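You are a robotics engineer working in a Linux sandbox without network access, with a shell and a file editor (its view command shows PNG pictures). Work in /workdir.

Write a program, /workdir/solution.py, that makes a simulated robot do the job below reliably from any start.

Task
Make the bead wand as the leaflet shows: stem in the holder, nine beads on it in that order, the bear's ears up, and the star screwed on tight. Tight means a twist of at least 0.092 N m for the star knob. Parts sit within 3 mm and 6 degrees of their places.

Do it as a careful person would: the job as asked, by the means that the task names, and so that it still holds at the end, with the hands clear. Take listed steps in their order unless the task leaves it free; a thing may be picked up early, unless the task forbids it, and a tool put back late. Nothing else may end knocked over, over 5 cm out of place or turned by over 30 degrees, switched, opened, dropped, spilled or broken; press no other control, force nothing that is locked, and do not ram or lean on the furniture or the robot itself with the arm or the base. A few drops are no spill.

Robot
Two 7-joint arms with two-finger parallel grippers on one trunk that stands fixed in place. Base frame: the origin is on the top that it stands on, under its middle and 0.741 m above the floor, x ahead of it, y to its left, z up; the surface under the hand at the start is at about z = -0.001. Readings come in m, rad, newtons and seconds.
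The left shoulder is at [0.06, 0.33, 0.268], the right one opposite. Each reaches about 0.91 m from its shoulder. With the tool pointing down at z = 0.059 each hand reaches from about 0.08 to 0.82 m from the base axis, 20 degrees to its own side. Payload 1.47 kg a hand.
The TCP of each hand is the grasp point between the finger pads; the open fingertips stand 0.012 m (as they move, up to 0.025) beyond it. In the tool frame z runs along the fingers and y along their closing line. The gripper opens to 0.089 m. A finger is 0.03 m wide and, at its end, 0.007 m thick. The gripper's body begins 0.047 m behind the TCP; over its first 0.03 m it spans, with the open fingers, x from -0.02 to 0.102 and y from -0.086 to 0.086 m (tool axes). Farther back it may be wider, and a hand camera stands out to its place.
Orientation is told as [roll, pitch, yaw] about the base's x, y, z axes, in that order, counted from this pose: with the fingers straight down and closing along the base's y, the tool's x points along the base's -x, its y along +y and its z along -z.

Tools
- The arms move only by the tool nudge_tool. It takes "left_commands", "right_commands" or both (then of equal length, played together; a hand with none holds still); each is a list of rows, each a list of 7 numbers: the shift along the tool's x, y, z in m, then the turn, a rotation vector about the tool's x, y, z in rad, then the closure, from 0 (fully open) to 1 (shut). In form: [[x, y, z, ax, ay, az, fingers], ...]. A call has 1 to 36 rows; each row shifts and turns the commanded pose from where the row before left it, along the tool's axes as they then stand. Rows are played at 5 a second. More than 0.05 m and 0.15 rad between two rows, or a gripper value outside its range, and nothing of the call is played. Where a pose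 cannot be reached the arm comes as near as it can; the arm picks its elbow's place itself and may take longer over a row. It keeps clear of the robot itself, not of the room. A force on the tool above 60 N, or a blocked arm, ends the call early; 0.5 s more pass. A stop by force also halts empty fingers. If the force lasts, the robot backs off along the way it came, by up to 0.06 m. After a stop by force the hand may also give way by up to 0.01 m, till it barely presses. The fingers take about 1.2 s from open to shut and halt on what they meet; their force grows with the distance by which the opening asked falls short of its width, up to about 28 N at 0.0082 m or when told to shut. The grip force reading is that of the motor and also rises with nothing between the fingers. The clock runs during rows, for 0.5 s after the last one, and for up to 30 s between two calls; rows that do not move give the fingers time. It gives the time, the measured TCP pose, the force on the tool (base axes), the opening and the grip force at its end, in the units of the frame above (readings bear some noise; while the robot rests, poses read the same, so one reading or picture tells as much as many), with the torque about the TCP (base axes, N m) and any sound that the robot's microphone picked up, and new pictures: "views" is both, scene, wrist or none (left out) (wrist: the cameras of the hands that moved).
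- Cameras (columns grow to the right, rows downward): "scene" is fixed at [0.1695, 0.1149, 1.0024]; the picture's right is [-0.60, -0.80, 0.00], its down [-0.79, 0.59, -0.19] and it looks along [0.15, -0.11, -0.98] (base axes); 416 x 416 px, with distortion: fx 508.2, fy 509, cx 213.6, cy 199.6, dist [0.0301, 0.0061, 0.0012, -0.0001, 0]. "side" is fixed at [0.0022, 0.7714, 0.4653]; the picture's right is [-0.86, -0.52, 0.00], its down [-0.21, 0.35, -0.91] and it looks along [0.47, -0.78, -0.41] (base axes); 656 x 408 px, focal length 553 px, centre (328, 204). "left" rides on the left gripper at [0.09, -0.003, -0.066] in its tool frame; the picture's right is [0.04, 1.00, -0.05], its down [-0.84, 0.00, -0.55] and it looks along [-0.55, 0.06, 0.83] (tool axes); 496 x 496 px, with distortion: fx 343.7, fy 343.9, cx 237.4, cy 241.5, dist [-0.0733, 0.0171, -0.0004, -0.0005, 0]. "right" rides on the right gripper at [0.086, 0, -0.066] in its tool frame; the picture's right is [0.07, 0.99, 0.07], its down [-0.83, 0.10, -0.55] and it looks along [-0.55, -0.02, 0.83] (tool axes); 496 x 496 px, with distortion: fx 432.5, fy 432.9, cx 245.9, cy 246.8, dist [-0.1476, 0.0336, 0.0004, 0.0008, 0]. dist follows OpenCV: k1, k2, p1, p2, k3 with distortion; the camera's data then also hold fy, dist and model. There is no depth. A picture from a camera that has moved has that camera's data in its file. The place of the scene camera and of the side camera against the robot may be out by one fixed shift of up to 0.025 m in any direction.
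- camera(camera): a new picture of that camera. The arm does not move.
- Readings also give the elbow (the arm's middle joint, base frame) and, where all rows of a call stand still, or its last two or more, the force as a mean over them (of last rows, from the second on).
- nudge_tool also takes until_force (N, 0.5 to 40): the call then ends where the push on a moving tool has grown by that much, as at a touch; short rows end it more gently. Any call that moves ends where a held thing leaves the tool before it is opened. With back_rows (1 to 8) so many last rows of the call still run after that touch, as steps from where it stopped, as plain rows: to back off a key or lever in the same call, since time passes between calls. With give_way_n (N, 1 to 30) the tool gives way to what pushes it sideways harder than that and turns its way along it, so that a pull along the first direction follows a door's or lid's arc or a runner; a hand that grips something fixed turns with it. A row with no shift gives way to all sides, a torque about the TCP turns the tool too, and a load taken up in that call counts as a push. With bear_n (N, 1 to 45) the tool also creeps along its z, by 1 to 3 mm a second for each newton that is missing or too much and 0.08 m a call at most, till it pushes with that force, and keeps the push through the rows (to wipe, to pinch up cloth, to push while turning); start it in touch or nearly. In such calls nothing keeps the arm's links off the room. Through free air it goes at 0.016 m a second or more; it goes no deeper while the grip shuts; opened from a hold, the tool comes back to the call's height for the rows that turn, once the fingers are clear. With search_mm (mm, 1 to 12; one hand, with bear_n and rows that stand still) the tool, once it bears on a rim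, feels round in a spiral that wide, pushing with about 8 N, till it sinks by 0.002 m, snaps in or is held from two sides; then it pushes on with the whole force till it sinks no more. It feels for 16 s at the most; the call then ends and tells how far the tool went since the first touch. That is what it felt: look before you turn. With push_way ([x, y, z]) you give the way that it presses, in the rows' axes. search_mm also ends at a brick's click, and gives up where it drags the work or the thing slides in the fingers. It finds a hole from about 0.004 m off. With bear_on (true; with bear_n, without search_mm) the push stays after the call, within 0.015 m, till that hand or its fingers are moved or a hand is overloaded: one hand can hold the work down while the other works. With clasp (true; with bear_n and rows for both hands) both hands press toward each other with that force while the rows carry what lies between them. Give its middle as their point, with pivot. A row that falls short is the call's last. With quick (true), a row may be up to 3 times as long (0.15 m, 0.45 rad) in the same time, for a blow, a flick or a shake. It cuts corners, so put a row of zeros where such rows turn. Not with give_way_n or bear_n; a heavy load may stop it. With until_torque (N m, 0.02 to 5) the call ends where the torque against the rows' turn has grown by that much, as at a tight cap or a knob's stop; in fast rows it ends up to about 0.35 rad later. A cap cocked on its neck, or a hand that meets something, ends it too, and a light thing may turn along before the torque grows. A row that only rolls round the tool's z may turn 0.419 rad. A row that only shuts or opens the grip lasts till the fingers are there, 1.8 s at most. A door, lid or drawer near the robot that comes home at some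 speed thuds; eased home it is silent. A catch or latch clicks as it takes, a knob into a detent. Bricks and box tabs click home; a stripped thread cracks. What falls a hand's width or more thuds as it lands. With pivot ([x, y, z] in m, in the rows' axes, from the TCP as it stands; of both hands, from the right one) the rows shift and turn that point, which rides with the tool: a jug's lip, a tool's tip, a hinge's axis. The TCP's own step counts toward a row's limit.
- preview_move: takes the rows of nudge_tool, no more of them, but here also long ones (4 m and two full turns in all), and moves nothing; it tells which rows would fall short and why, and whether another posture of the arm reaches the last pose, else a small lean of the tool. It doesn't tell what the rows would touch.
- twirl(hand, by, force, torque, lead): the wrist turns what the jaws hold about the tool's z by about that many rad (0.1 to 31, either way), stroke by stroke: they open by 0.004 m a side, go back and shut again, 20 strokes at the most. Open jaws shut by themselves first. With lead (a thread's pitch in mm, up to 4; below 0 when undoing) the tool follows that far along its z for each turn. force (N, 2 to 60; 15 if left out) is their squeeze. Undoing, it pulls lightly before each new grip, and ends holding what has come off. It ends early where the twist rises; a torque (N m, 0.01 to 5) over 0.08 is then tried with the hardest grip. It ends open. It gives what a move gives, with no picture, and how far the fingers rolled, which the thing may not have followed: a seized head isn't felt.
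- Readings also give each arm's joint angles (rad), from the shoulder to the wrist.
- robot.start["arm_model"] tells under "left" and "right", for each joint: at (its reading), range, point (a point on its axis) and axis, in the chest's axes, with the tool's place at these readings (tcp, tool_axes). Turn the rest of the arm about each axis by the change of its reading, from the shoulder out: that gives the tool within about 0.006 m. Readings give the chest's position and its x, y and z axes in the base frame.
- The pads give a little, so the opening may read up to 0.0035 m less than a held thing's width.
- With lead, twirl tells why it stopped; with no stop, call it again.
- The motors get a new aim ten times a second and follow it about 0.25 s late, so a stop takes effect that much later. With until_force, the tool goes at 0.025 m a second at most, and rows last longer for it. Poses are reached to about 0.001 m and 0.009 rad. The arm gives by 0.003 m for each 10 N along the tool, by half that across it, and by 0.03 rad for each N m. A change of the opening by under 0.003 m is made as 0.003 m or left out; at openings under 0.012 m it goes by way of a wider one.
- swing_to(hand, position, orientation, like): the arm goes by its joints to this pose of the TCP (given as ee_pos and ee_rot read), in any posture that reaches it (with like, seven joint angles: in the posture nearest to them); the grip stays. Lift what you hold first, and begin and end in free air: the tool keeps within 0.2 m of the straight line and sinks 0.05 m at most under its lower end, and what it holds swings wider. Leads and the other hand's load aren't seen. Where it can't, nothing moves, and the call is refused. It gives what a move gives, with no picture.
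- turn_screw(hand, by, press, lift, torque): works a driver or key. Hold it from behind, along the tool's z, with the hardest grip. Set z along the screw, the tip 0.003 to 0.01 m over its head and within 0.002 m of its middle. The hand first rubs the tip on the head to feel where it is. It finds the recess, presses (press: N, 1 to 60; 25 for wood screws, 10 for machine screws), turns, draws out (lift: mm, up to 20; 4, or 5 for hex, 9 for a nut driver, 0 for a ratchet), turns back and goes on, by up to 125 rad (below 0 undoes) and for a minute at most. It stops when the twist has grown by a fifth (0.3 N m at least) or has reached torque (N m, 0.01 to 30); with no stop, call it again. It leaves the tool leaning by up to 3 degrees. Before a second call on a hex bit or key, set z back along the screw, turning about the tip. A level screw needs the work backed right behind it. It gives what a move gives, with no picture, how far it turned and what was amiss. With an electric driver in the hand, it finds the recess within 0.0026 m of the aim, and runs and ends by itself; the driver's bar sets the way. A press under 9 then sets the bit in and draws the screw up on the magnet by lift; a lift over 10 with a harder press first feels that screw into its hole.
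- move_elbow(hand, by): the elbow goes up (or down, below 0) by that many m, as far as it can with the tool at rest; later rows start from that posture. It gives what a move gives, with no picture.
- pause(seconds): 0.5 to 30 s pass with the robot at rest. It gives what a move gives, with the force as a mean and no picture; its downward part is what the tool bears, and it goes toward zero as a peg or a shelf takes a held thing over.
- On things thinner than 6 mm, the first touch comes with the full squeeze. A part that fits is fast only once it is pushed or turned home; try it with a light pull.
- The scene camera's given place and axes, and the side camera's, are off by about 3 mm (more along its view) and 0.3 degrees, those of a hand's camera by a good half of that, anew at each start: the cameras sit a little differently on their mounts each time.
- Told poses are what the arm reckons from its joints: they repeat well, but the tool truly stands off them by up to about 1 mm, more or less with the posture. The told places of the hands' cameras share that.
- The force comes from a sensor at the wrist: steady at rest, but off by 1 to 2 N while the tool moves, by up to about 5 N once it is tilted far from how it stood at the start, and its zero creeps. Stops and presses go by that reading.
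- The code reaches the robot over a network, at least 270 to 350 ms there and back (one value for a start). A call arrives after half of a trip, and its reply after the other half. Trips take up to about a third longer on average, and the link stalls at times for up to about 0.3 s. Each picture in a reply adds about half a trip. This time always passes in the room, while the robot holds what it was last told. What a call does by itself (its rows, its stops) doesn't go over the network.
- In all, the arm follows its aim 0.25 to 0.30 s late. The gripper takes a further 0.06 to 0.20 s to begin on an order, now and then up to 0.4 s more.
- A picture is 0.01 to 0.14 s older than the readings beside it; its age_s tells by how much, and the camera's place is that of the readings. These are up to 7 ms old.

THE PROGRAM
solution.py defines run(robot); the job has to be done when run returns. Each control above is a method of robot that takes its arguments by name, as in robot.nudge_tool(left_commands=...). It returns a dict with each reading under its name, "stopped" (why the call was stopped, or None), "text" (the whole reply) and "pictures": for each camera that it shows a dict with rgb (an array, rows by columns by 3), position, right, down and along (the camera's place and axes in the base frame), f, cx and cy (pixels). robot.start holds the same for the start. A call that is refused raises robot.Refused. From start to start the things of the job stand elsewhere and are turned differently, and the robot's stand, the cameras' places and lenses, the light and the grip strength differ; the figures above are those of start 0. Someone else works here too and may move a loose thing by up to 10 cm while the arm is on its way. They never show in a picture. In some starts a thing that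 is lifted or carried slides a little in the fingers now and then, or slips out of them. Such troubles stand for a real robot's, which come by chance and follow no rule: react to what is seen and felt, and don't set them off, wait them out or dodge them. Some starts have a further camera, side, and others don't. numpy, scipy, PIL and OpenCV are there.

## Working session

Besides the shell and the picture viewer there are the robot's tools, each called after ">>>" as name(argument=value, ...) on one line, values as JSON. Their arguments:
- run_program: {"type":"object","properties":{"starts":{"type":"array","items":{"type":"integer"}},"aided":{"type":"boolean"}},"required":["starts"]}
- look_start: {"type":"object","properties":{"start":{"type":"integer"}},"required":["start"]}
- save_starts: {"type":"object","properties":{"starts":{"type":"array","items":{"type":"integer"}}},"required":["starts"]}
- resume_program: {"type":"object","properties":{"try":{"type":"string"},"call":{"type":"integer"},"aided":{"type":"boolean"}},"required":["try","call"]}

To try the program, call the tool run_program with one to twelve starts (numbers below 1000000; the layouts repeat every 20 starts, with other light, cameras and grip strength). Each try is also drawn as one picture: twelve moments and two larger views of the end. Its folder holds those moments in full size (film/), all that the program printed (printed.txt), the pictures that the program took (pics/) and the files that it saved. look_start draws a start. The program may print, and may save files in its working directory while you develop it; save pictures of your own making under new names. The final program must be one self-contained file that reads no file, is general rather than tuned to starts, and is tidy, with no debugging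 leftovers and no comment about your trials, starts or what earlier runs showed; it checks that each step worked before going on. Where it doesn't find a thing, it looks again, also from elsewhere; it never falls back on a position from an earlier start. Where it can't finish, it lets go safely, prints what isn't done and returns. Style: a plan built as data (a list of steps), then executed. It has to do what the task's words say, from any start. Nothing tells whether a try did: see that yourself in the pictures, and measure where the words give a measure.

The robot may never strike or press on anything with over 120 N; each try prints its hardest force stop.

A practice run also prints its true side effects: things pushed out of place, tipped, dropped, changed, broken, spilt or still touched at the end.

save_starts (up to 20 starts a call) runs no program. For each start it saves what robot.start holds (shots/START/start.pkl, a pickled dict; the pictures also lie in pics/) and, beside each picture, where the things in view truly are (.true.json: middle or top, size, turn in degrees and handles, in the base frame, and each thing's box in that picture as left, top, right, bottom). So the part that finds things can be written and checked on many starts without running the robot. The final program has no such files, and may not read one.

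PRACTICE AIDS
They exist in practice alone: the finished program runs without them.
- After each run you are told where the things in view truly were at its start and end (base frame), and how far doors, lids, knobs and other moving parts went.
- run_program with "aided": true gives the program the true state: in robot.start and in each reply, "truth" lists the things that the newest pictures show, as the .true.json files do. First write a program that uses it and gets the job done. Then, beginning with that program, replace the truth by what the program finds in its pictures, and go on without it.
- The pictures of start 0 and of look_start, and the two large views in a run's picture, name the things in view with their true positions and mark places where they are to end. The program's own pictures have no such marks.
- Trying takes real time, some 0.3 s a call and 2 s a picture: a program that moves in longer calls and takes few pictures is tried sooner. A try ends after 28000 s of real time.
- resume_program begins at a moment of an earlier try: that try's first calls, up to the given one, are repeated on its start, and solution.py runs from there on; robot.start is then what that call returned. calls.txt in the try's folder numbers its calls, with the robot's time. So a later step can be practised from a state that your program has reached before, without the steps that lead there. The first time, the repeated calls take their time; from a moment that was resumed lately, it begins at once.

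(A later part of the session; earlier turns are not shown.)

```bash
cd /workdir && cat src/10_base.py src/80_plan.py; cat src/60_bench.py
```

```text
"""Builds the bead wand: stem into the holder, beads in the leaflet's order, star screwed tight.

Lengths are in metres, angles in radians, and places in the robot's base frame unless said otherwise.
"""
import contextlib
import copy
import itertools
from dataclasses import dataclass

import cv2
import numpy as np
from scipy import ndimage, optimize
from scipy.spatial.transform import Rotation

# ------------------------------------------------------------------------------------------------
# Geometry
# ------------------------------------------------------------------------------------------------

EX, EY, UP = np.eye(3)
FINGERS_DOWN = np.diag([-1.0, 1.0, -1.0])
HANDS = ("left", "right")
OTHER = {"left": "right", "right": "left"}


class Trouble(Exception):
    """A step, or one attempt at it, did not work."""


def norm(v):
    return np.linalg.norm(v, axis=-1)


def unit(v):
    v = np.asarray(v, float)
    return v / np.maximum(norm(v), 1e-12)[..., None]


def level(v):
    return np.asarray(v, float) * (1, 1, 0)


def heading(angle):
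    return np.stack([np.cos(angle), np.sin(angle), np.zeros_like(angle, float)], -1)


def bearing(v):
    return float(np.arctan2(v[1], v[0]))


def wrap(angle, period=2 * np.pi):
    return (angle + period / 2) % period - period / 2


def turn(vector):
    return Rotation.from_rotvec(vector).as_matrix()


def turn_vector(matrix):
    return Rotation.from_matrix(matrix).as_rotvec()


def turn_onto(first, second):
    """The shortest turn that takes one direction into another."""
    across = np.cross(first, second)
    return turn(unit(across + 1e-10 * EX) * np.arctan2(norm(across), first @ second))


def slanted(angle, slant):
    """The direction that leans from the vertical by `slant`, toward a bearing."""
    return UP * np.cos(slant) + heading(angle) * np.sin(slant)


def bearings(count):
    return np.arange(count) * 2 * np.pi / count


def attitude(yaw, lean=0.0):
    """Tool axes with a level closing line; a lean above 0 brings the camera over the fingertips."""
    return turn(UP * yaw) @ turn(EY * lean) @ FINGERS_DOWN


def ring(centre, axis, radius, count=48):
    """Points on a circle about an axis."""
    first = unit(np.cross(axis, EX if abs(axis[0]) < 0.8 else EY))
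    angles = bearings(count)[:, None]
    return centre + radius * (np.cos(angles) * first + np.sin(angles) * np.cross(axis, first))


def meet(origins, directions):
    """The point nearest to several lines of sight, and its largest distance from any of them."""
    origins, directions = np.asarray(origins), np.asarray(directions)
    across = np.eye(3) - directions[:, :, None] * directions[:, None, :]
    point = np.linalg.lstsq(across.sum(0), np.einsum("nij,nj->i", across, origins), rcond=None)[0]
    return point, norm(np.einsum("nij,nj->ni", across, point - origins)).max()


@dataclass
class Pose:
    """A place p and axes R (as columns)."""
    p: np.ndarray
    R: np.ndarray

    def __matmul__(self, other):
        return Pose(self.out(other.p), self.R @ other.R)

    def inverse(self):
        return Pose(-self.R.T @ self.p, self.R.T)

    def out(self, points):
        return np.asarray(points) @ self.R.T + self.p

    def into(self, points):
        return (np.asarray(points) - self.p) @ self.R

    def shifted(self, by):
        return Pose(self.p + by, self.R)

    def turned(self, vector, about):
        spin = turn(vector)
        return Pose(about + spin @ (self.p - about), spin @ self.R)


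def pose_with(local, at, axes):
    """The pose with these axes whose own point `local` lies at `at`."""
    return Pose(np.asarray(at) - axes @ np.asarray(local), axes)


# ------------------------------------------------------------------------------------------------
# The plan
# ------------------------------------------------------------------------------------------------

@dataclass
class Step:
    """Something to do, a look that tells whether it is done, and what is to be noted then.

    An action with no such look checks its own result.
    """
    name: str
    action: object
    check: object = None
    note: object = None
    arguments: tuple = ()
    attempts: int = 7
    needed: bool = True


def make_plan(job):
    bench = job.bench
    return [Step("read the leaflet", job.read_leaflet, attempts=2),
            Step("find the holder", bench.find_holder, attempts=3),
            Step("look over the bench", bench.survey),
            Step("make room round the holder", job.make_room, attempts=3, needed=False),
            Step("put the stem in the holder", job.seat_stem, bench.stem_stands, bench.note_stem),
            *(Step(f"thread bead {number + 1}", job.thread_bead, job.bead_sits, job.note_bead, (number,))
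              for number in range(len(BEAD_PANELS))),
            Step("start the star on its thread", job.start_star, bench.star_on_rod),
            Step("screw the star tight", job.tighten_star, attempts=4),
            Step("take the hands away", job.clear_hands)]


def attempt(name, action, *arguments):
    """Runs an action, and tells whether it went through."""
    try:
        action(*arguments)
    except Trouble as trouble:
        print(f"{name}: {trouble}")
        return False
    return True


def is_done(job, step, went_through):
    """Looks at the result of a step till two agree, of the looks and of what was felt in doing it."""
    votes = [went_through]
    for _ in range(5 if step.check else 0):
        with contextlib.suppress(Trouble):
            votes.append(bool(step.check(*step.arguments)))
        if votes.count(votes[-1]) > 1:
            break
        job.body.shun_way()
    return votes[-1]


def carry_out(job, step):
    for _ in range(step.attempts):
        went_through = attempt(step.name, step.action, *step.arguments)
        if not went_through:
            job.body.shun_way()
            attempt("letting go", job.let_go)
        if is_done(job, step, went_through):
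            if step.note:
                step.note(*step.arguments)
            return True
    return False


def run(robot):
    job = Job(robot)
    plan = make_plan(job)
    for index, step in enumerate(plan):
        if not carry_out(job, step) and step.needed:
            attempt("taking the hands away", job.clear_hands)
            print("Not done: " + "; ".join(rest.name for rest in plan[index:]))
            return
    print("The bead wand is finished.")
# ------------------------------------------------------------------------------------------------
# The bench. Its axes: x away from the robot and y to the left, from the foot of the holder.
# ------------------------------------------------------------------------------------------------

SIGHT = unit((0, -0.15, 1))
HOLDER_TO_LEAFLET = 0.16
BACK_WALL = 0.37
SIDE_WALL = -0.585
REST_SPOT = (0.07, 0.2)
SURVEY = [(0.04, 0.0), (-0.1, 0.0), (-0.02, 0.26), (-0.2, 0.08), (-0.14, -0.22), (0.06, -0.3)]
WIDER_SURVEY = [(0.08, 0.12), (0.08, -0.12), (0.12, 0.36), (-0.14, 0.4), (-0.25, -0.1), (-0.1, -0.42), (0.2, -0.38)]


class Bench:
    """What is known of the things on the bench, and the looks by which it is learnt."""

    def __init__(self, body):
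        self.body, self.room = body, body.room
        self.first_pictures = body.robot.start["pictures"]
        self.mounts = {hand: body.arms[hand].tool.inverse() @ Picture(self.first_pictures[hand]).camera
                       for hand in HANDS}
        self.shifts = {hand: camera_shift(self.first_pictures[hand], self.mounts[hand]) for hand in HANDS}
        self.greys = {hand: [] for hand in HANDS}
        self.scale = 1.1
        self.leaflet = self.frame = self.socket = self.rest = self.stem = None
        self.tips = []

    def shoot(self, hand):
        """A picture from a hand, with the robot's own parts marked as hidden."""
        body, opening = self.body, self.body.opening(hand)
        data = body.robot.camera(camera=hand)["pictures"][hand]
        if opening > FULL_OPENING - 0.001:
            self.greys[hand].append(unit(Picture(data).grey))
            if self.shifts[hand][0] < 0.8:
                self.shifts[hand] = camera_shift(data, self.mounts[hand])
        shift = self.shifts[hand][1]
        picture = Picture(data, shift, np.median(self.greys[hand], 0) if self.greys[hand] else None)
        picture.tool = picture.camera @ Pose(-shift, np.eye(3)) @ self.mounts[hand].inverse()
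        for part in finger_parts(opening):
            picture.hide(picture.tool.out(part), 1)
        knuckles = hand_balls(opening)[-6:]
        picture.hide_balls(np.column_stack([picture.tool.out(knuckles[:, :3]), 0.8 * knuckles[:, 3]]))
        other = OTHER[hand]
        picture.hide_balls(np.hstack(body.shape(other, body.posture(other), body.opening(other)))[0])
        return picture

    def look(self, target, distance, directions, hands=HANDS):
        """Takes a picture of a place from one of these directions, the earlier ones preferred."""
        ways = []
        for rank, toward in enumerate(directions):
            line = chain(target + 0.03 * toward, target + distance * toward, 0.012, 12)[None]
            if self.room.gap(line, [*self.room.large.values(), *self.room.trunk, *self.room.columns])[0] < 0:
                continue
            for hand, yaw in itertools.product(hands, bearings(12)):
                mount = self.mounts[hand]
                axes = turn_onto(attitude(yaw) @ mount.R @ SIGHT, -toward) @ attitude(yaw)
                ways.append(Way(hand, [pose_with(mount.out(SIGHT * distance), target, axes)], FULL_OPENING,
                                rank / len(directions) + 2 * (1 + axes[2, 2])))
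        return self.shoot(self.body.begin(ways, "a place to look from").hand)

    def overlook(self, target, distance=0.36, hands=HANDS):
        directions = [UP, *(slanted(angle, slant) for slant in (0.25, 0.5) for angle in bearings(6))]
        return self.look(target, distance, directions, hands)

    def look_twice(self, target, distance, angle):
        """Two pictures of a place, from about this bearing and from the opposite one."""
        return [self.look(target, distance, [slanted(side + off, 0.45) for off in (0, -0.4, 0.4, -0.8, 0.8)])
                for side in (angle, angle + np.pi)]

    def look_round(self, target):
        """Slanted pictures of a place from one side after the other, as far as the hands can get there."""
        for side in self.body.chance.uniform(0, 2 * np.pi) + bearings(5):
            with contextlib.suppress(Trouble):
                yield self.look(target, 0.19, [slanted(side + off, slant)
                                               for slant in (0.8, 0.65) for off in (0, -0.3, 0.3)])

    def place_bench(self, foot, yaw, doubt=0.0):
        self.frame = Pose(foot, turn(UP * yaw))
        self.room.table = foot[2]
        ahead, left, _ = self.frame.R.T
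        self.room.large["back wall"] = Solid(np.array([-ahead]), self.frame.out([EX * BACK_WALL]))
        self.room.large["side wall"] = Solid(np.array([left]), self.frame.out([EY * (SIDE_WALL + doubt)]))
        self.room.large["tubs"] = box(self.frame, (BACK_WALL - 0.14, -1, -1), (1, 1, 0.075))
        self.room.large["leaflet"] = leaflet_solid(self.leaflet, foot[2])
        self.body.choose_rests()

    def place_leaflet(self, stand):
        self.leaflet = stand
        self.place_bench(np.r_[stand[:2], -0.005] - HOLDER_TO_LEAFLET * heading(stand[2]), stand[2], 0.04)

    def read_leaflet(self):
        """The kinds of the nine beads, from the lowest up."""
        marks, stand = max((find_leaflet(Picture(data), -0.005) for data in self.first_pictures.values()),
                           key=lambda found: found[0])
        if marks >= 6:
            self.place_leaflet(stand)
        votes = [[] for _ in BEAD_PANELS]
        for aside, slant in ((0, 0.8), (0.3, 0.7), (-0.3, 0.7), (0.5, 0.9), (-0.5, 0.9), (0, 0.5)):
            if self.leaflet is None:
                target, yaw = heading(aside) * 0.55 + UP * 0.2, aside
            else:
                target, yaw = on_leaflet(self.leaflet, BEAD_PANELS.mean(0), self.room.table), self.leaflet[2] - aside
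            picture = self.look(target, 0.42, [slanted(yaw + np.pi + off, slant) for off in (0, -0.3, 0.3)])
            marks, stand = find_leaflet(picture, -0.005)
            if marks < 6:
                continue
            self.place_leaflet(stand)
            for seen, panel in zip(votes, BEAD_PANELS):
                seen += filter(None, [read_panel(picture, stand, panel, self.room.table)])
            order = [max(seen, key=seen.count, default=None) for seen in votes]
            if all(seen.count(kind) > max(1, len(seen) / 2) for seen, kind in zip(votes, order)):
                return order
        raise Trouble("the leaflet can't be read")

    def find_holder(self):
        """Measures the socket, and from it the table's height and the kit's scale."""
        for aside in (0, 1, -1):
            near = self.frame.out((-0.03 * abs(aside), 0.1 * aside, 0))
            sure, foot, scale = spot_holder(self.masked(self.overlook(near, 0.32)), near, 0.09)
            if sure < 0.35:
                continue
            pictures = self.look_twice(foot + UP * 0.03, 0.2, np.pi / 2 + 0.6 * aside)
            mouth, corners, scale, found = fit_holder(pictures, foot, scale)
            if found > 0.45:
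                self.socket, self.scale = Pose(mouth, turn(UP * corners)), scale
                self.place_bench(mouth - UP * HOLDER_HEIGHT * scale,
                                 self.leaflet[2] + wrap(corners - self.leaflet[2], np.pi / 3))
                self.room.small["holder"] = Post(mouth, BOSS_RADIUS * scale)
                self.room.small["flange"] = Post(self.frame.p + UP * FLANGE_HEIGHT * scale, FLANGE_RADIUS * scale)
                return
        raise Trouble("the holder isn't to be seen")

    def find_stem(self):
        """The stem where it lies, on its rest or on the table."""
        for spot in [REST_SPOT, *SURVEY, *WIDER_SURVEY]:
            try:
                self.stem = None
                seen = spot_stem(self.masked(self.overlook(self.frame.out((*spot, 0)))), self.room.table)
                if seen is None:
                    continue
                pictures = self.look_twice(seen[0].out(UP * 0.04), 0.2, bearing(seen[0].R[:, 0]))
            except Trouble:
                continue
            stem, found = fit_stem(pictures, *seen, self.scale, 0.02)
            stem = toward_collar(pictures, stem, self.scale)
            if stem and found > 0.6:
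                on_rest = stem.p[2] - self.room.table > 0.7 * REST_HEIGHT * self.scale
                stem.p[2] = self.room.table + self.scale * (REST_HEIGHT if on_rest else 0.87 * HANDLE_RADIUS)
                self.stem = stem
                if on_rest and not self.rest:
                    self.place_rest(stem)
                for picture in pictures:
                    self.take_in(picture)
                return Thing("stem", stem, seen[1])
        raise Trouble("the stem isn't to be seen")

    def place_rest(self, frame):
        """Notes the stem's rest, and forgets the pieces of it that were taken for beads."""
        self.rest = frame
        self.room.small.update({part: box(frame, *np.multiply(part, self.scale)) for part in REST})
        for thing in self.things:
            if self.room.small[REST[0]].distance(level(thing.place) + UP * self.room.table) < 0.005:
                del self.room.small[thing]

    def masked(self, picture):
        """Hides what could be taken for a bead: the leaflet, the holder, the stem and its rest."""
        spots = list(itertools.product(np.linspace(-0.52, 0.52, 9), np.linspace(0, LEAFLET_HEIGHT + 0.02, 9)))
        picture.hide(on_leaflet(self.leaflet, spots, self.room.table))
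        if self.socket:
            top = STEM_LENGTH if self.tips else HOLDER_HEIGHT
            picture.hide(self.frame.out(self.scale * lathe((BOSS_RADIUS, 0), (BOSS_RADIUS, top / 2),
                                                           (BOSS_RADIUS, top))), 1)
        if self.stem:
            picture.hide(self.stem.out(self.scale * HANDLE), 2)
        for corners in REST if self.rest else ():
            part = self.scale * np.array(list(itertools.product(*zip(*corners))))
            part[:, 1] = np.maximum(part[:, 1], -REST_HEIGHT * self.scale)
            picture.vivid &= ~(picture.cover(self.rest.out(part), 2).astype(bool) & picture.tinted(30, 28))
        return picture

    def on_table(self, place):
        """Whether a part can lie at this place: not far off, not behind the arms, and not inside anything large."""
        return (place[0] > min(-0.02, 0.25 * abs(place[1]) - 0.09) and norm(place - self.frame.p) < 0.56
                and min(body.distance(place) for body in self.room.things(self.room.small)) > 0)

    def take_in(self, picture):
        """Brings the list of things up to date from a picture, and gives those that it shows."""
        seen = [thing for thing in spot_things(self.masked(picture), self.room.table, self.scale)
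                if self.on_table(thing.place)]
        for thing in self.things:
            rim = ring(thing.place, UP, 1.3 * thing.shape.reach * self.scale, 8)
            in_view = picture.clear(picture.project(rim)).all() and unit(picture.camera.p - thing.place)[2] > 0.75
            if in_view or any(norm(thing.place - other.place) < 0.012 for other in seen):
                self.room.small.pop(thing)
        for thing in seen:
            self.add(thing)
        return seen

    @property
    def things(self):
        return [thing for thing in self.room.small if isinstance(thing, Thing)]

    def add(self, thing):
        upper_half = min(thing.place[2] - self.room.table, thing.shape.top * self.scale)
        self.room.small[thing] = Post(thing.place + UP * upper_half, thing.shape.reach * self.scale)
        return thing

    def survey(self, spots=SURVEY):
        for spot in spots:
            try:
                self.take_in(self.overlook(self.frame.out((*spot, 0))))
            except Trouble:
                continue

    @staticmethod
    def nearest(things, kind, place):
        return min((thing for thing in things if thing.kind == kind), key=lambda thing: norm(thing.place - place),
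                   default=None)

    def find(self, kind, near=None):
        """Looks for a thing of this kind: where one was last seen, round there, then all over the bench."""
        places = [self.frame.out((*spot, 0)) for spot in (*SURVEY, *WIDER_SURVEY)]
        for _ in range(30):
            known = self.nearest(self.things, kind, self.frame.p if near is None else near)
            try:
                if known:
                    del self.room.small[known]
                    places.insert(0, known.place)
                    thing = self.examine(kind, known.place)
                    if thing:
                        return thing
                elif places:
                    self.take_in(self.overlook(places.pop(0)))
            except Trouble:
                continue
        raise Trouble(f"no {kind} part is to be seen")

    def examine(self, kind, near):
        """Looks closely at a thing of this kind near a place, to tell just how it lies; None if there is none."""
        table, scale, pictures = self.room.table, self.scale, [self.overlook(near, 0.21)]
        rough = self.nearest(self.take_in(pictures[0]), kind, near)
        if rough is None or norm(level(rough.place - near)) > 0.04:
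            return None
        del self.room.small[rough]
        standing, found = fit_thing(pictures[0], rough, table, scale, stances(rough.shape))
        stands = found > 0.5 and (rough.shape is STAR
                                  or hole_contrast(pictures[0], standing.frame, rough.shape, scale) > HOLE_CONTRAST)
        if rough.shape is STAR or (stands and rough.shape is not BEAR):
            return self.add(standing) if stands else None
        for picture in self.look_round(rough.place):
            pictures.append(picture)
            thing = standing if stands else fit_fallen(pictures, standing if found > 0.7 else rough, table, scale)
            if thing and thing.shape is BEAR:
                thing = ears_up(pictures, thing, scale)
            if thing and len(pictures) > 2:
                return self.add(thing)
        return None

    def confirm(self, picture, thing):
        """The thing as this picture shows it, if it still lies as it did."""
        stance = (thing.frame.R, (thing.place[2] - self.room.table) / self.scale)
        seen, found = fit_thing(picture, thing, self.room.table, self.scale, [stance])
        turned = thing.shape in (CUBE, STAR) and seen.frame.R[:, 0] @ thing.frame.R[:, 0] < 0.98
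        if found < 0.55 or norm(seen.place - thing.place) > 0.006 or turned:
            raise Trouble(f"the {thing.kind} part is no longer where it was")
        sight, moved = unit(picture.camera.p - thing.place), seen.place - thing.place
        place = seen.place - level(sight) * (level(sight) @ moved)  # a flat view tells little along itself
        return thing.at(Pose(place, (seen if thing.shape in (CUBE, STAR) else thing).frame.R))

    def measure_tip(self, pictures):
        """The rod's tip as two pictures from one hand show it, or else as it was seen before."""
        sights = [(picture.camera.p, spot_tip(picture, self.tip)) for picture in pictures]
        sights = [sight for sight in sights if sight[1] is not None]
        agree = False
        if len(sights) > 1:
            point, miss = meet(*zip(*sights))
            agree = miss < 0.0005 and abs(point[2] - self.tip[2]) < (0.007 if len(self.tips) < 3 else 0.003)
            self.tips += [point] * int(agree)
        places = [origin + ray * (self.tip[2] - origin[2]) / ray[2] for origin, ray in sights]
        if agree:
            return places[-1]
        return next((place for place in places if norm(place - self.tip) < 0.002), self.tip)

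    @property
    def tip(self):
        return np.median(self.tips, 0)

    @property
    def whole_wand(self):
        return Post(self.socket.p + UP * (STEM_LENGTH - SOCKET_DEPTH) * self.scale, BEAR.reach * self.scale)

    def look_at_wand(self, target, slant=0.7):
        return self.look(target, 0.2, [slanted(angle, slant) for angle in self.body.chance.permutation(bearings(8))])

    @property
    def stem_foot(self):
        return self.socket.shifted(-UP * SOCKET_DEPTH * self.scale)

    def stem_stands(self):
        """Whether the stem stands in the holder, right down."""
        foot = self.stem_foot
        self.room.small["rod"] = Post(foot.p + UP * (STEM_LENGTH + SOCKET_DEPTH) * self.scale, 0.008)
        picture = self.look_at_wand(foot.p + UP * 0.05)
        if not shows_colour(picture, "pink", foot.p + UP * 0.04 * self.scale, HANDLE_RADIUS):
            del self.room.small["rod"]
            return False
        place, found = fit_outlines([(picture, picture.tint(48), [COLLAR * self.scale])], lambda p: Pose(p, foot.R),
                                    foot.p, [0.001, 0.001, 0.01], (10, 6, 3, 2), bleed=1)
        return found > 0.5 and norm(place - foot.p) < 0.006

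    def note_stem(self):
        self.tips = [self.stem_foot.p + UP * STEM_LENGTH * self.scale]
        self.room.small["rod"] = Post(self.tip, 0.005)
        self.room.small["stack"] = Post(self.stem_foot.p + UP * SHOULDER * self.scale, HANDLE_RADIUS * self.scale)

    @property
    def stack(self):
        return self.room.small["stack"]

    def bead_sits(self, kind):
        """Whether a bead of this kind now lies on top of the stack."""
        middle = self.stack.top + UP * SHAPES[kind].foot * self.scale
        return shows_colour(self.look_at_wand(middle, 0.5), kind, middle, SHAPES[kind].half_width * self.scale)

    def note_bead(self, kind):
        self.room.small["stack"] = Post(self.stack.top + UP * 2 * SHAPES[kind].foot * self.scale,
                                        max(self.stack.radius, SHAPES[kind].reach * self.scale))

    def star_on_rod(self):
        """The star as it sits on the rod; None if it isn't there."""
        middle = self.tip + UP * (STAR_CENTRE - 0.005) * self.scale
        self.room.small["star"] = Post(middle + UP * STAR_RADIUS * self.scale, STAR_RADIUS * self.scale)
        star, found = fit_thing(self.overlook(middle, 0.19), Thing("star", Pose(middle, np.eye(3)), HUES["yellow"]),
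                                middle[2], self.scale, [(turn(UP * angle), 0.0) for angle in bearings(12)[:6]])
        if found < 0.5 or norm(star.place - middle) > 0.005:
            del self.room.small["star"]
            return None
        return star
```

View /workdir/runs/038_start156/film.png

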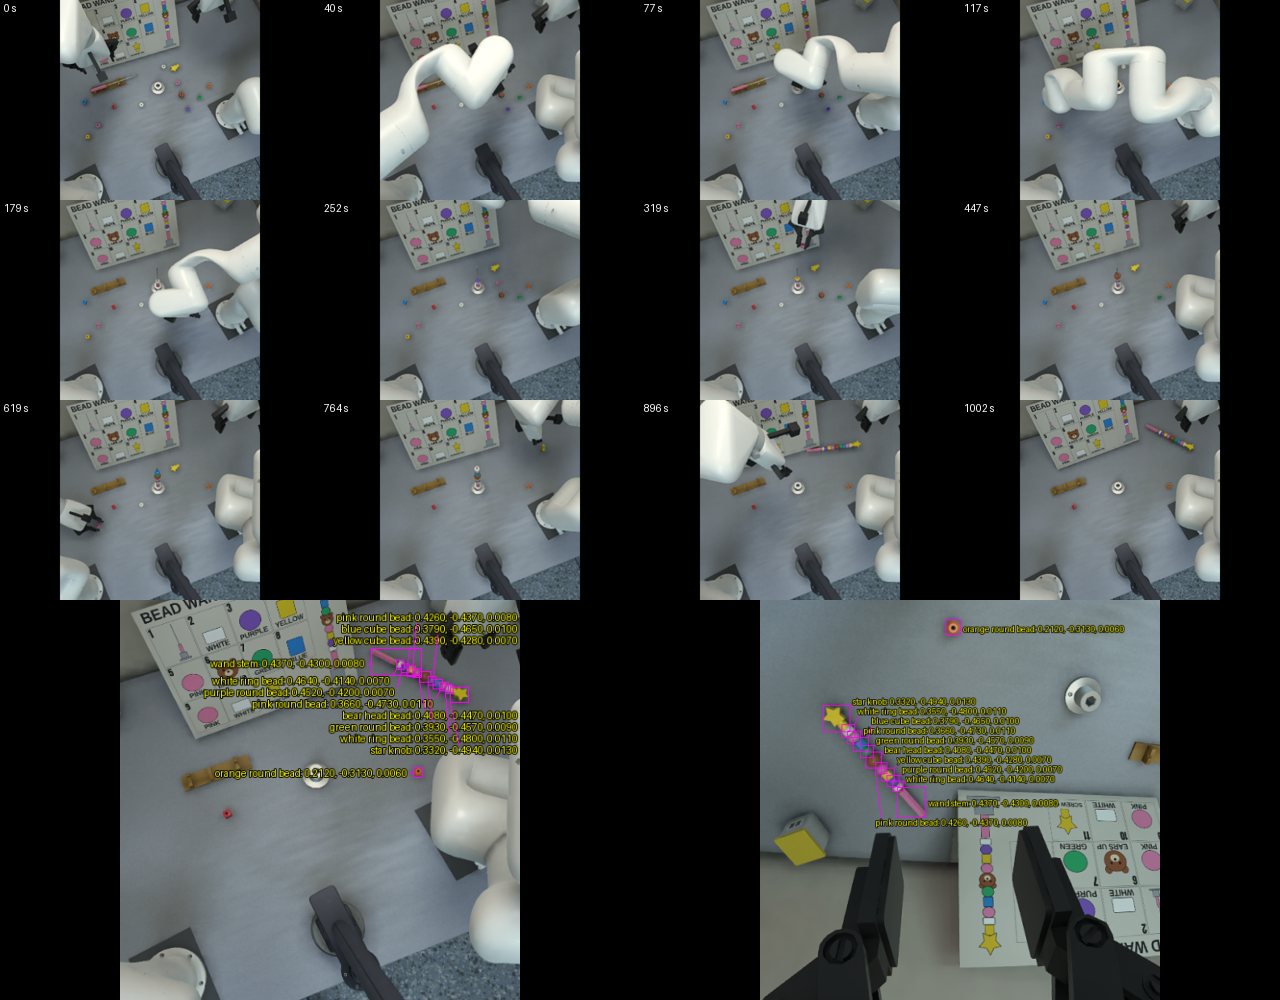

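```bash
cd /workdir && ls runs/038_start156 && wc runs/038_start156/calls.txt && sed -n 300,460p runs/038_start156/calls.txt | cut -c1-110; cat dev/shp.py; cat dev/hooks.py; cat dev/main.py
```

```text
calls.txt
film
film.png
pics
printed.txt
solution.py
  496  1984 10444 runs/038_start156/calls.txt
300 622.6 s nudge_tool
301 622.9 s camera
302 625.1 s swing_to
303 626.1 s nudge_tool
304 626.4 s camera
305 628.0 s nudge_tool
306 628.3 s camera
307 629.8 s nudge_tool
308 633.8 s nudge_tool
309 635.6 s nudge_tool
310 637.1 s nudge_tool
311 638.5 s nudge_tool
312 641.5 s swing_to
313 645.3 s swing_to
314 645.6 s camera
315 648.4 s swing_to
316 649.9 s swing_to
317 650.2 s camera
318 653.1 s nudge_tool
319 655.8 s swing_to
320 656.2 s camera
321 657.6 s nudge_tool
322 661.0 s nudge_tool
323 662.6 s nudge_tool
324 663.9 s nudge_tool
325 665.1 s nudge_tool
326 665.4 s camera
327 667.3 s swing_to
328 668.3 s nudge_tool
329 668.6 s camera
330 670.2 s nudge_tool
331 670.5 s camera
332 672.0 s nudge_tool
333 676.0 s nudge_tool
334 677.3 s nudge_tool
335 678.7 s nudge_tool
336 680.0 s nudge_tool
337 682.5 s nudge_tool
338 685.7 s swing_to
339 686.0 s camera
340 689.0 s swing_to
341 691.2 s swing_to
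342 691.5 s camera
343 694.6 s nudge_tool
344 696.2 s swing_to
345 696.5 s camera
346 697.9 s nudge_tool
347 701.5 s nudge_tool
348 703.1 s nudge_tool
349 704.3 s nudge_tool
350 705.6 s nudge_tool
351 707.5 s swing_to
352 708.8 s nudge_tool
353 714.4 s nudge_tool
354 715.9 s nudge_tool
355 717.1 s nudge_tool
356 718.3 s nudge_tool
357 720.6 s nudge_tool
358 721.9 s swing_to
359 722.2 s camera
360 725.4 s nudge_tool
361 727.7 s swing_to
362 728.0 s camera
363 729.2 s nudge_tool
364 732.7 s nudge_tool
365 734.1 s nudge_tool
366 735.5 s nudge_tool
367 737.5 s nudge_tool
368 742.0 s swing_to
369 744.3 s swing_to
370 745.6 s nudge_tool
371 751.1 s nudge_tool
372 752.6 s nudge_tool
373 753.8 s nudge_tool
374 755.0 s nudge_tool
375 757.9 s nudge_tool
376 759.9 s swing_to
377 760.2 s camera
378 763.8 s nudge_tool
379 767.1 s swing_to
380 767.5 s camera
381 768.9 s nudge_tool
382 772.4 s nudge_tool
383 774.0 s nudge_tool
384 776.0 s nudge_tool
385 777.4 s nudge_tool
386 777.7 s camera
387 780.4 s swing_to
388 781.4 s nudge_tool
389 781.9 s camera
390 783.5 s nudge_tool
391 783.9 s camera
392 786.1 s nudge_tool
393 788.9 s nudge_tool
394 790.2 s nudge_tool
395 792.6 s nudge_tool
396 792.9 s camera
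397 794.5 s nudge_tool
398 794.9 s camera
399 796.1 s nudge_tool
400 798.3 s swing_to
401 799.4 s nudge_tool
402 800.8 s nudge_tool
403 803.4 s nudge_tool
404 805.5 s swing_to
405 805.8 s camera
406 808.9 s swing_to
407 809.2 s camera
408 812.3 s swing_to
409 812.6 s camera
410 816.7 s swing_to
411 818.6 s nudge_tool
412 820.6 s swing_to
413 820.9 s camera
414 824.1 s swing_to
415 824.4 s camera
416 827.3 s swing_to
417 829.4 s swing_to
418 829.7 s camera
419 832.2 s swing_to
420 832.5 s camera
421 835.3 s swing_to
422 835.7 s camera
423 839.0 s nudge_tool
424 841.4 s swing_to
425 841.7 s camera
426 846.0 s swing_to
427 849.1 s swing_to
428 849.5 s camera
429 853.9 s swing_to
430 855.8 s nudge_tool
431 857.9 s swing_to
432 858.2 s camera
433 861.6 s nudge_tool
434 864.5 s swing_to
435 864.8 s camera
436 869.3 s swing_to
437 872.5 s swing_to
438 872.8 s camera
439 878.1 s swing_to
440 880.0 s nudge_tool
441 882.4 s swing_to
442 882.7 s camera
443 885.8 s nudge_tool
444 888.4 s swing_to
445 888.7 s camera
446 893.0 s swing_to
447 896.2 s swing_to
448 896.5 s camera
449 900.9 s swing_to
450 902.5 s nudge_tool
451 904.6 s swing_to
452 905.0 s camera
453 908.0 s nudge_tool
454 910.9 s swing_to
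455 911.2 s camera
456 915.8 s swing_to
457 918.9 s swing_to
458 919.3 s camera
459 923.7 s swing_to
460 925.6 s nudge_tool
from common import *
import sys,os
d='/workdir/runs/'+sys.argv[1];n=int(sys.argv[2]);size=int(sys.argv[3]);R=[tuple(map(int,s.split('-'))) for s in sys.argv[4:]]
F=[f for f in sorted(glob.glob(d+'/pics/*.png')) if any(a<=int(os.path.basename(f).split('_')[0])<=b for a,b in R)]
sheet([cv2.resize(cv2.imread(f)[...,::-1],(size,size),interpolation=cv2.INTER_AREA) for f in F],n,'/workdir/out/s.png',[os.path.basename(f)[:-4] for f in F]);print(len(F))

# ---- development hooks ----
import pickle, time
np.set_printoptions(precision=4,suppress=True,linewidth=170)
class Spy:
    def __init__(s,robot,verbose=True):
        s._r=robot;s.start=robot.start;s.Refused=robot.Refused;s.log=[];s.truth=list(robot.start.get('truth') or []);s.n=0;s.verbose=verbose;s.tag='';s.last={}
    def __getattr__(s,name):
        f=getattr(s._r,name)
        def g(**k):
            try: r=f(**k)
            except s.Refused as e:
                (name=='swing_to' or print('   !! refused',name,e));raise
            s.n+=1
            if r.get('truth'): s.truth=r['truth']
            s.last.update({a:b for a,b in r.items() if a not in('pictures','truth')})
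            s.log.append(dict(n=s.n,name=name,args=k,reply=r,tag=s.tag,last=dict(s.last)))
            extra=[l for l in r['text'].split('\n') if not l.startswith(('left_','right_','chest','time','taken','left joints allow','right joints allow','stops so far','hardest','head pan'))]
            if s.verbose and (extra or r['stopped']): print(f'   [{s.n}] {name}',' | '.join(extra)[:400])
            return r
        return g
    def save(s): pickle.dump(dict(start=s.start,log=s.log,fits=_fits),open('log.pkl','wb'))
_fits=[]
_fit_outlines=fit_outlines
def fit_outlines(views,place,guess,leeway,*a,**k):
    v,f=_fit_outlines(views,place,guess,leeway,*a,**k)
    import sys
    rec=dict(by=sys._getframe(1).f_code.co_name,values=v,guess=np.array(guess),found=f,views=[])
    for P,im,parts in views:
        rec['views'].append((float(P.rgb[::7,::7].sum()),[P.project(place(x).out(outline(P,place(x),parts)[0])) for x in (np.array(guess,float),v)]))
    _fits.append(rec);return v,f
_run=run;_carry=carry_out;_spy=None;_job=None;_notes=[]
def note(*a): _notes.append(f'[{_spy.n}] '+' '.join(str(x) for x in a))
def carry_out(job,step):
    global _job
    _job=job;_spy.tag=step.name;r=_carry(job,step);note('STEP',step.name,r,_spy.last.get('time'));return r
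def trace(cls,name,fmt):
    f=getattr(cls,name)
    def g(self,*a,**k):
        old=_spy.tag;_spy.tag=name
        try: r=f(self,*a,**k)
        finally: _spy.tag=old
        if fmt: note(name,fmt(self,a,r))
        return r
    setattr(cls,name,g)
def mm(v): return np.round(np.asarray(v)*1e3,1).tolist()
def true_near(p,word=''):
    T=[t for t in _spy.truth if word in t['name']]
    return min(T,key=lambda t:norm(t['centre']-p)) if T else None
def held_txt(J,a,r):
    h=J.held;F=J.body.pose(h.hand)@h.hold;c=F.out(UP*.1*J.bench.scale) if h.thing.kind=='stem' else F.p
    t=true_near(c,'stem' if h.thing.kind=='stem' else '')
    return f"{h.thing.kind} hold {mm(h.hold.p)} lean {np.degrees(upright_lean(h.hold.R[:,2])):.1f} found {_fits[-1]['found']:.2f} open {J.body.opening(h.hand)}"+(f" err {mm((c-t['centre'])@J.body.pose(h.hand).R)} tilt {np.degrees(np.arccos(np.clip(F.R[2,2],-1,1))):.0f} true {t['tilt']}" if t else '')
trace(Job,'measure_held',held_txt);trace(Job,'measure_held_stem',held_txt)
trace(Job,'take',lambda J,a,r:f"{a[0].kind} {r.hand} cost {r.way.cost:.1f} at {mm(r.thing.place)} axis {r.thing.axis.round(2)} hold {mm(r.hold.p)} w {r.width} table {J.room.table:.4f}")
trace(Job,'bring_to_rod',lambda J,a,r:mm(J.body.pose(J.held.hand).p-r.p));trace(Job,'pull_star_tight',lambda J,a,r:(r,[e['last'][a[0]+'_wrist_torque'][2] for e in _spy.log[-30:]]));trace(Bench,'star_on_rod',lambda B,a,r:r and (mm(r.place-B.tip),round(np.degrees(bearing(r.frame.R[:,0]))),[(t['centre'],t['yaw'],t['tilt']) for t in _spy.truth if 'star' in t['name'] or 'stem' in t['name']]));trace(Job,'turn_over',None);trace(Job,'insert_stem',None);trace(Job,'let_go',None)
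trace(Bench,'measure_tip',lambda B,a,r:f"{mm(r-B.tips[0])} n {len(B.tips)} last {mm(B.tips[-1]-B.tips[0])}")
trace(Bench,'find_holder',lambda B,a,r:f"{mm(B.socket.p)} scale {B.scale:.3f} table {B.room.table:.4f} found {_fits[-1]['found']:.2f}")
trace(Bench,'read_leaflet',lambda B,a,r:r);trace(Bench,'examine',lambda B,a,r:(a[0],r and (mm(r.place),r.axis.round(2).tolist())));trace(Bench,'bead_sits',lambda B,a,r:r)
trace(Bench,'stem_stands',lambda B,a,r:(r,mm(_fits[-1]['values']-_fits[-1]['guess']),round(_fits[-1]['found'],2)))
def run(robot):
    global _spy
    _spy=Spy(robot,verbose=False)
    try: _run(_spy)
    finally:
        for e in _spy.log:
            r=e['reply'];extra=[l for l in r['text'].split('\n') if not l.startswith(('left_','right_','chest','time','taken','left joints allow','right joints allow','stops so far','hardest','head pan'))]
            if extra: _notes.append(f"[{e['n']}]    ({e['tag']}) {e['name']} "+' | '.join(extra)[:220].replace('; the commanded pose now lies on the row\'s line, as far along as the tool got',''))
        _notes.sort(key=lambda l:int(l[1:l.index(']')]));open('notes.txt','w').write('\n'.join(_notes)+'\n');_spy.save()
import builtins
def print(*a):
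    builtins.print(*a)
    if _spy and 'The ' not in str(a): note('TROUBLE',*a)
```

```bash
cd /workdir/dev && python shp.py 038_start156 4 372 377-413; ls ../runs/038_start156/pics | tail -50 | tr '\n' ' '
```

```text
6
460_right.json 460_right.png 464_left.json 464_left.png 466_left.json 466_left.png 469_right.json 469_right.png 471_right.json 471_right.png 473_right.json 473_right.png 476_right.json 476_right.png 480_left.json 480_left.png 484_right.json 484_right.png 487_right.json 487_right.png 490_left.json 490_left.png 494_right.json 494_right.png 497_right.json 497_right.png 501_left.json 501_left.png 505_right.json 505_right.png 508_right.json 508_right.png 511_left.json 511_left.png 515_right.json 515_right.png 518_right.json 518_right.png 521_left.json 521_left.png 526_right.json 526_right.png 529_right.json 529_right.png 543_right.json 543_right.png 546_right.json 546_right.png 550_left.json 550_left.png 
```

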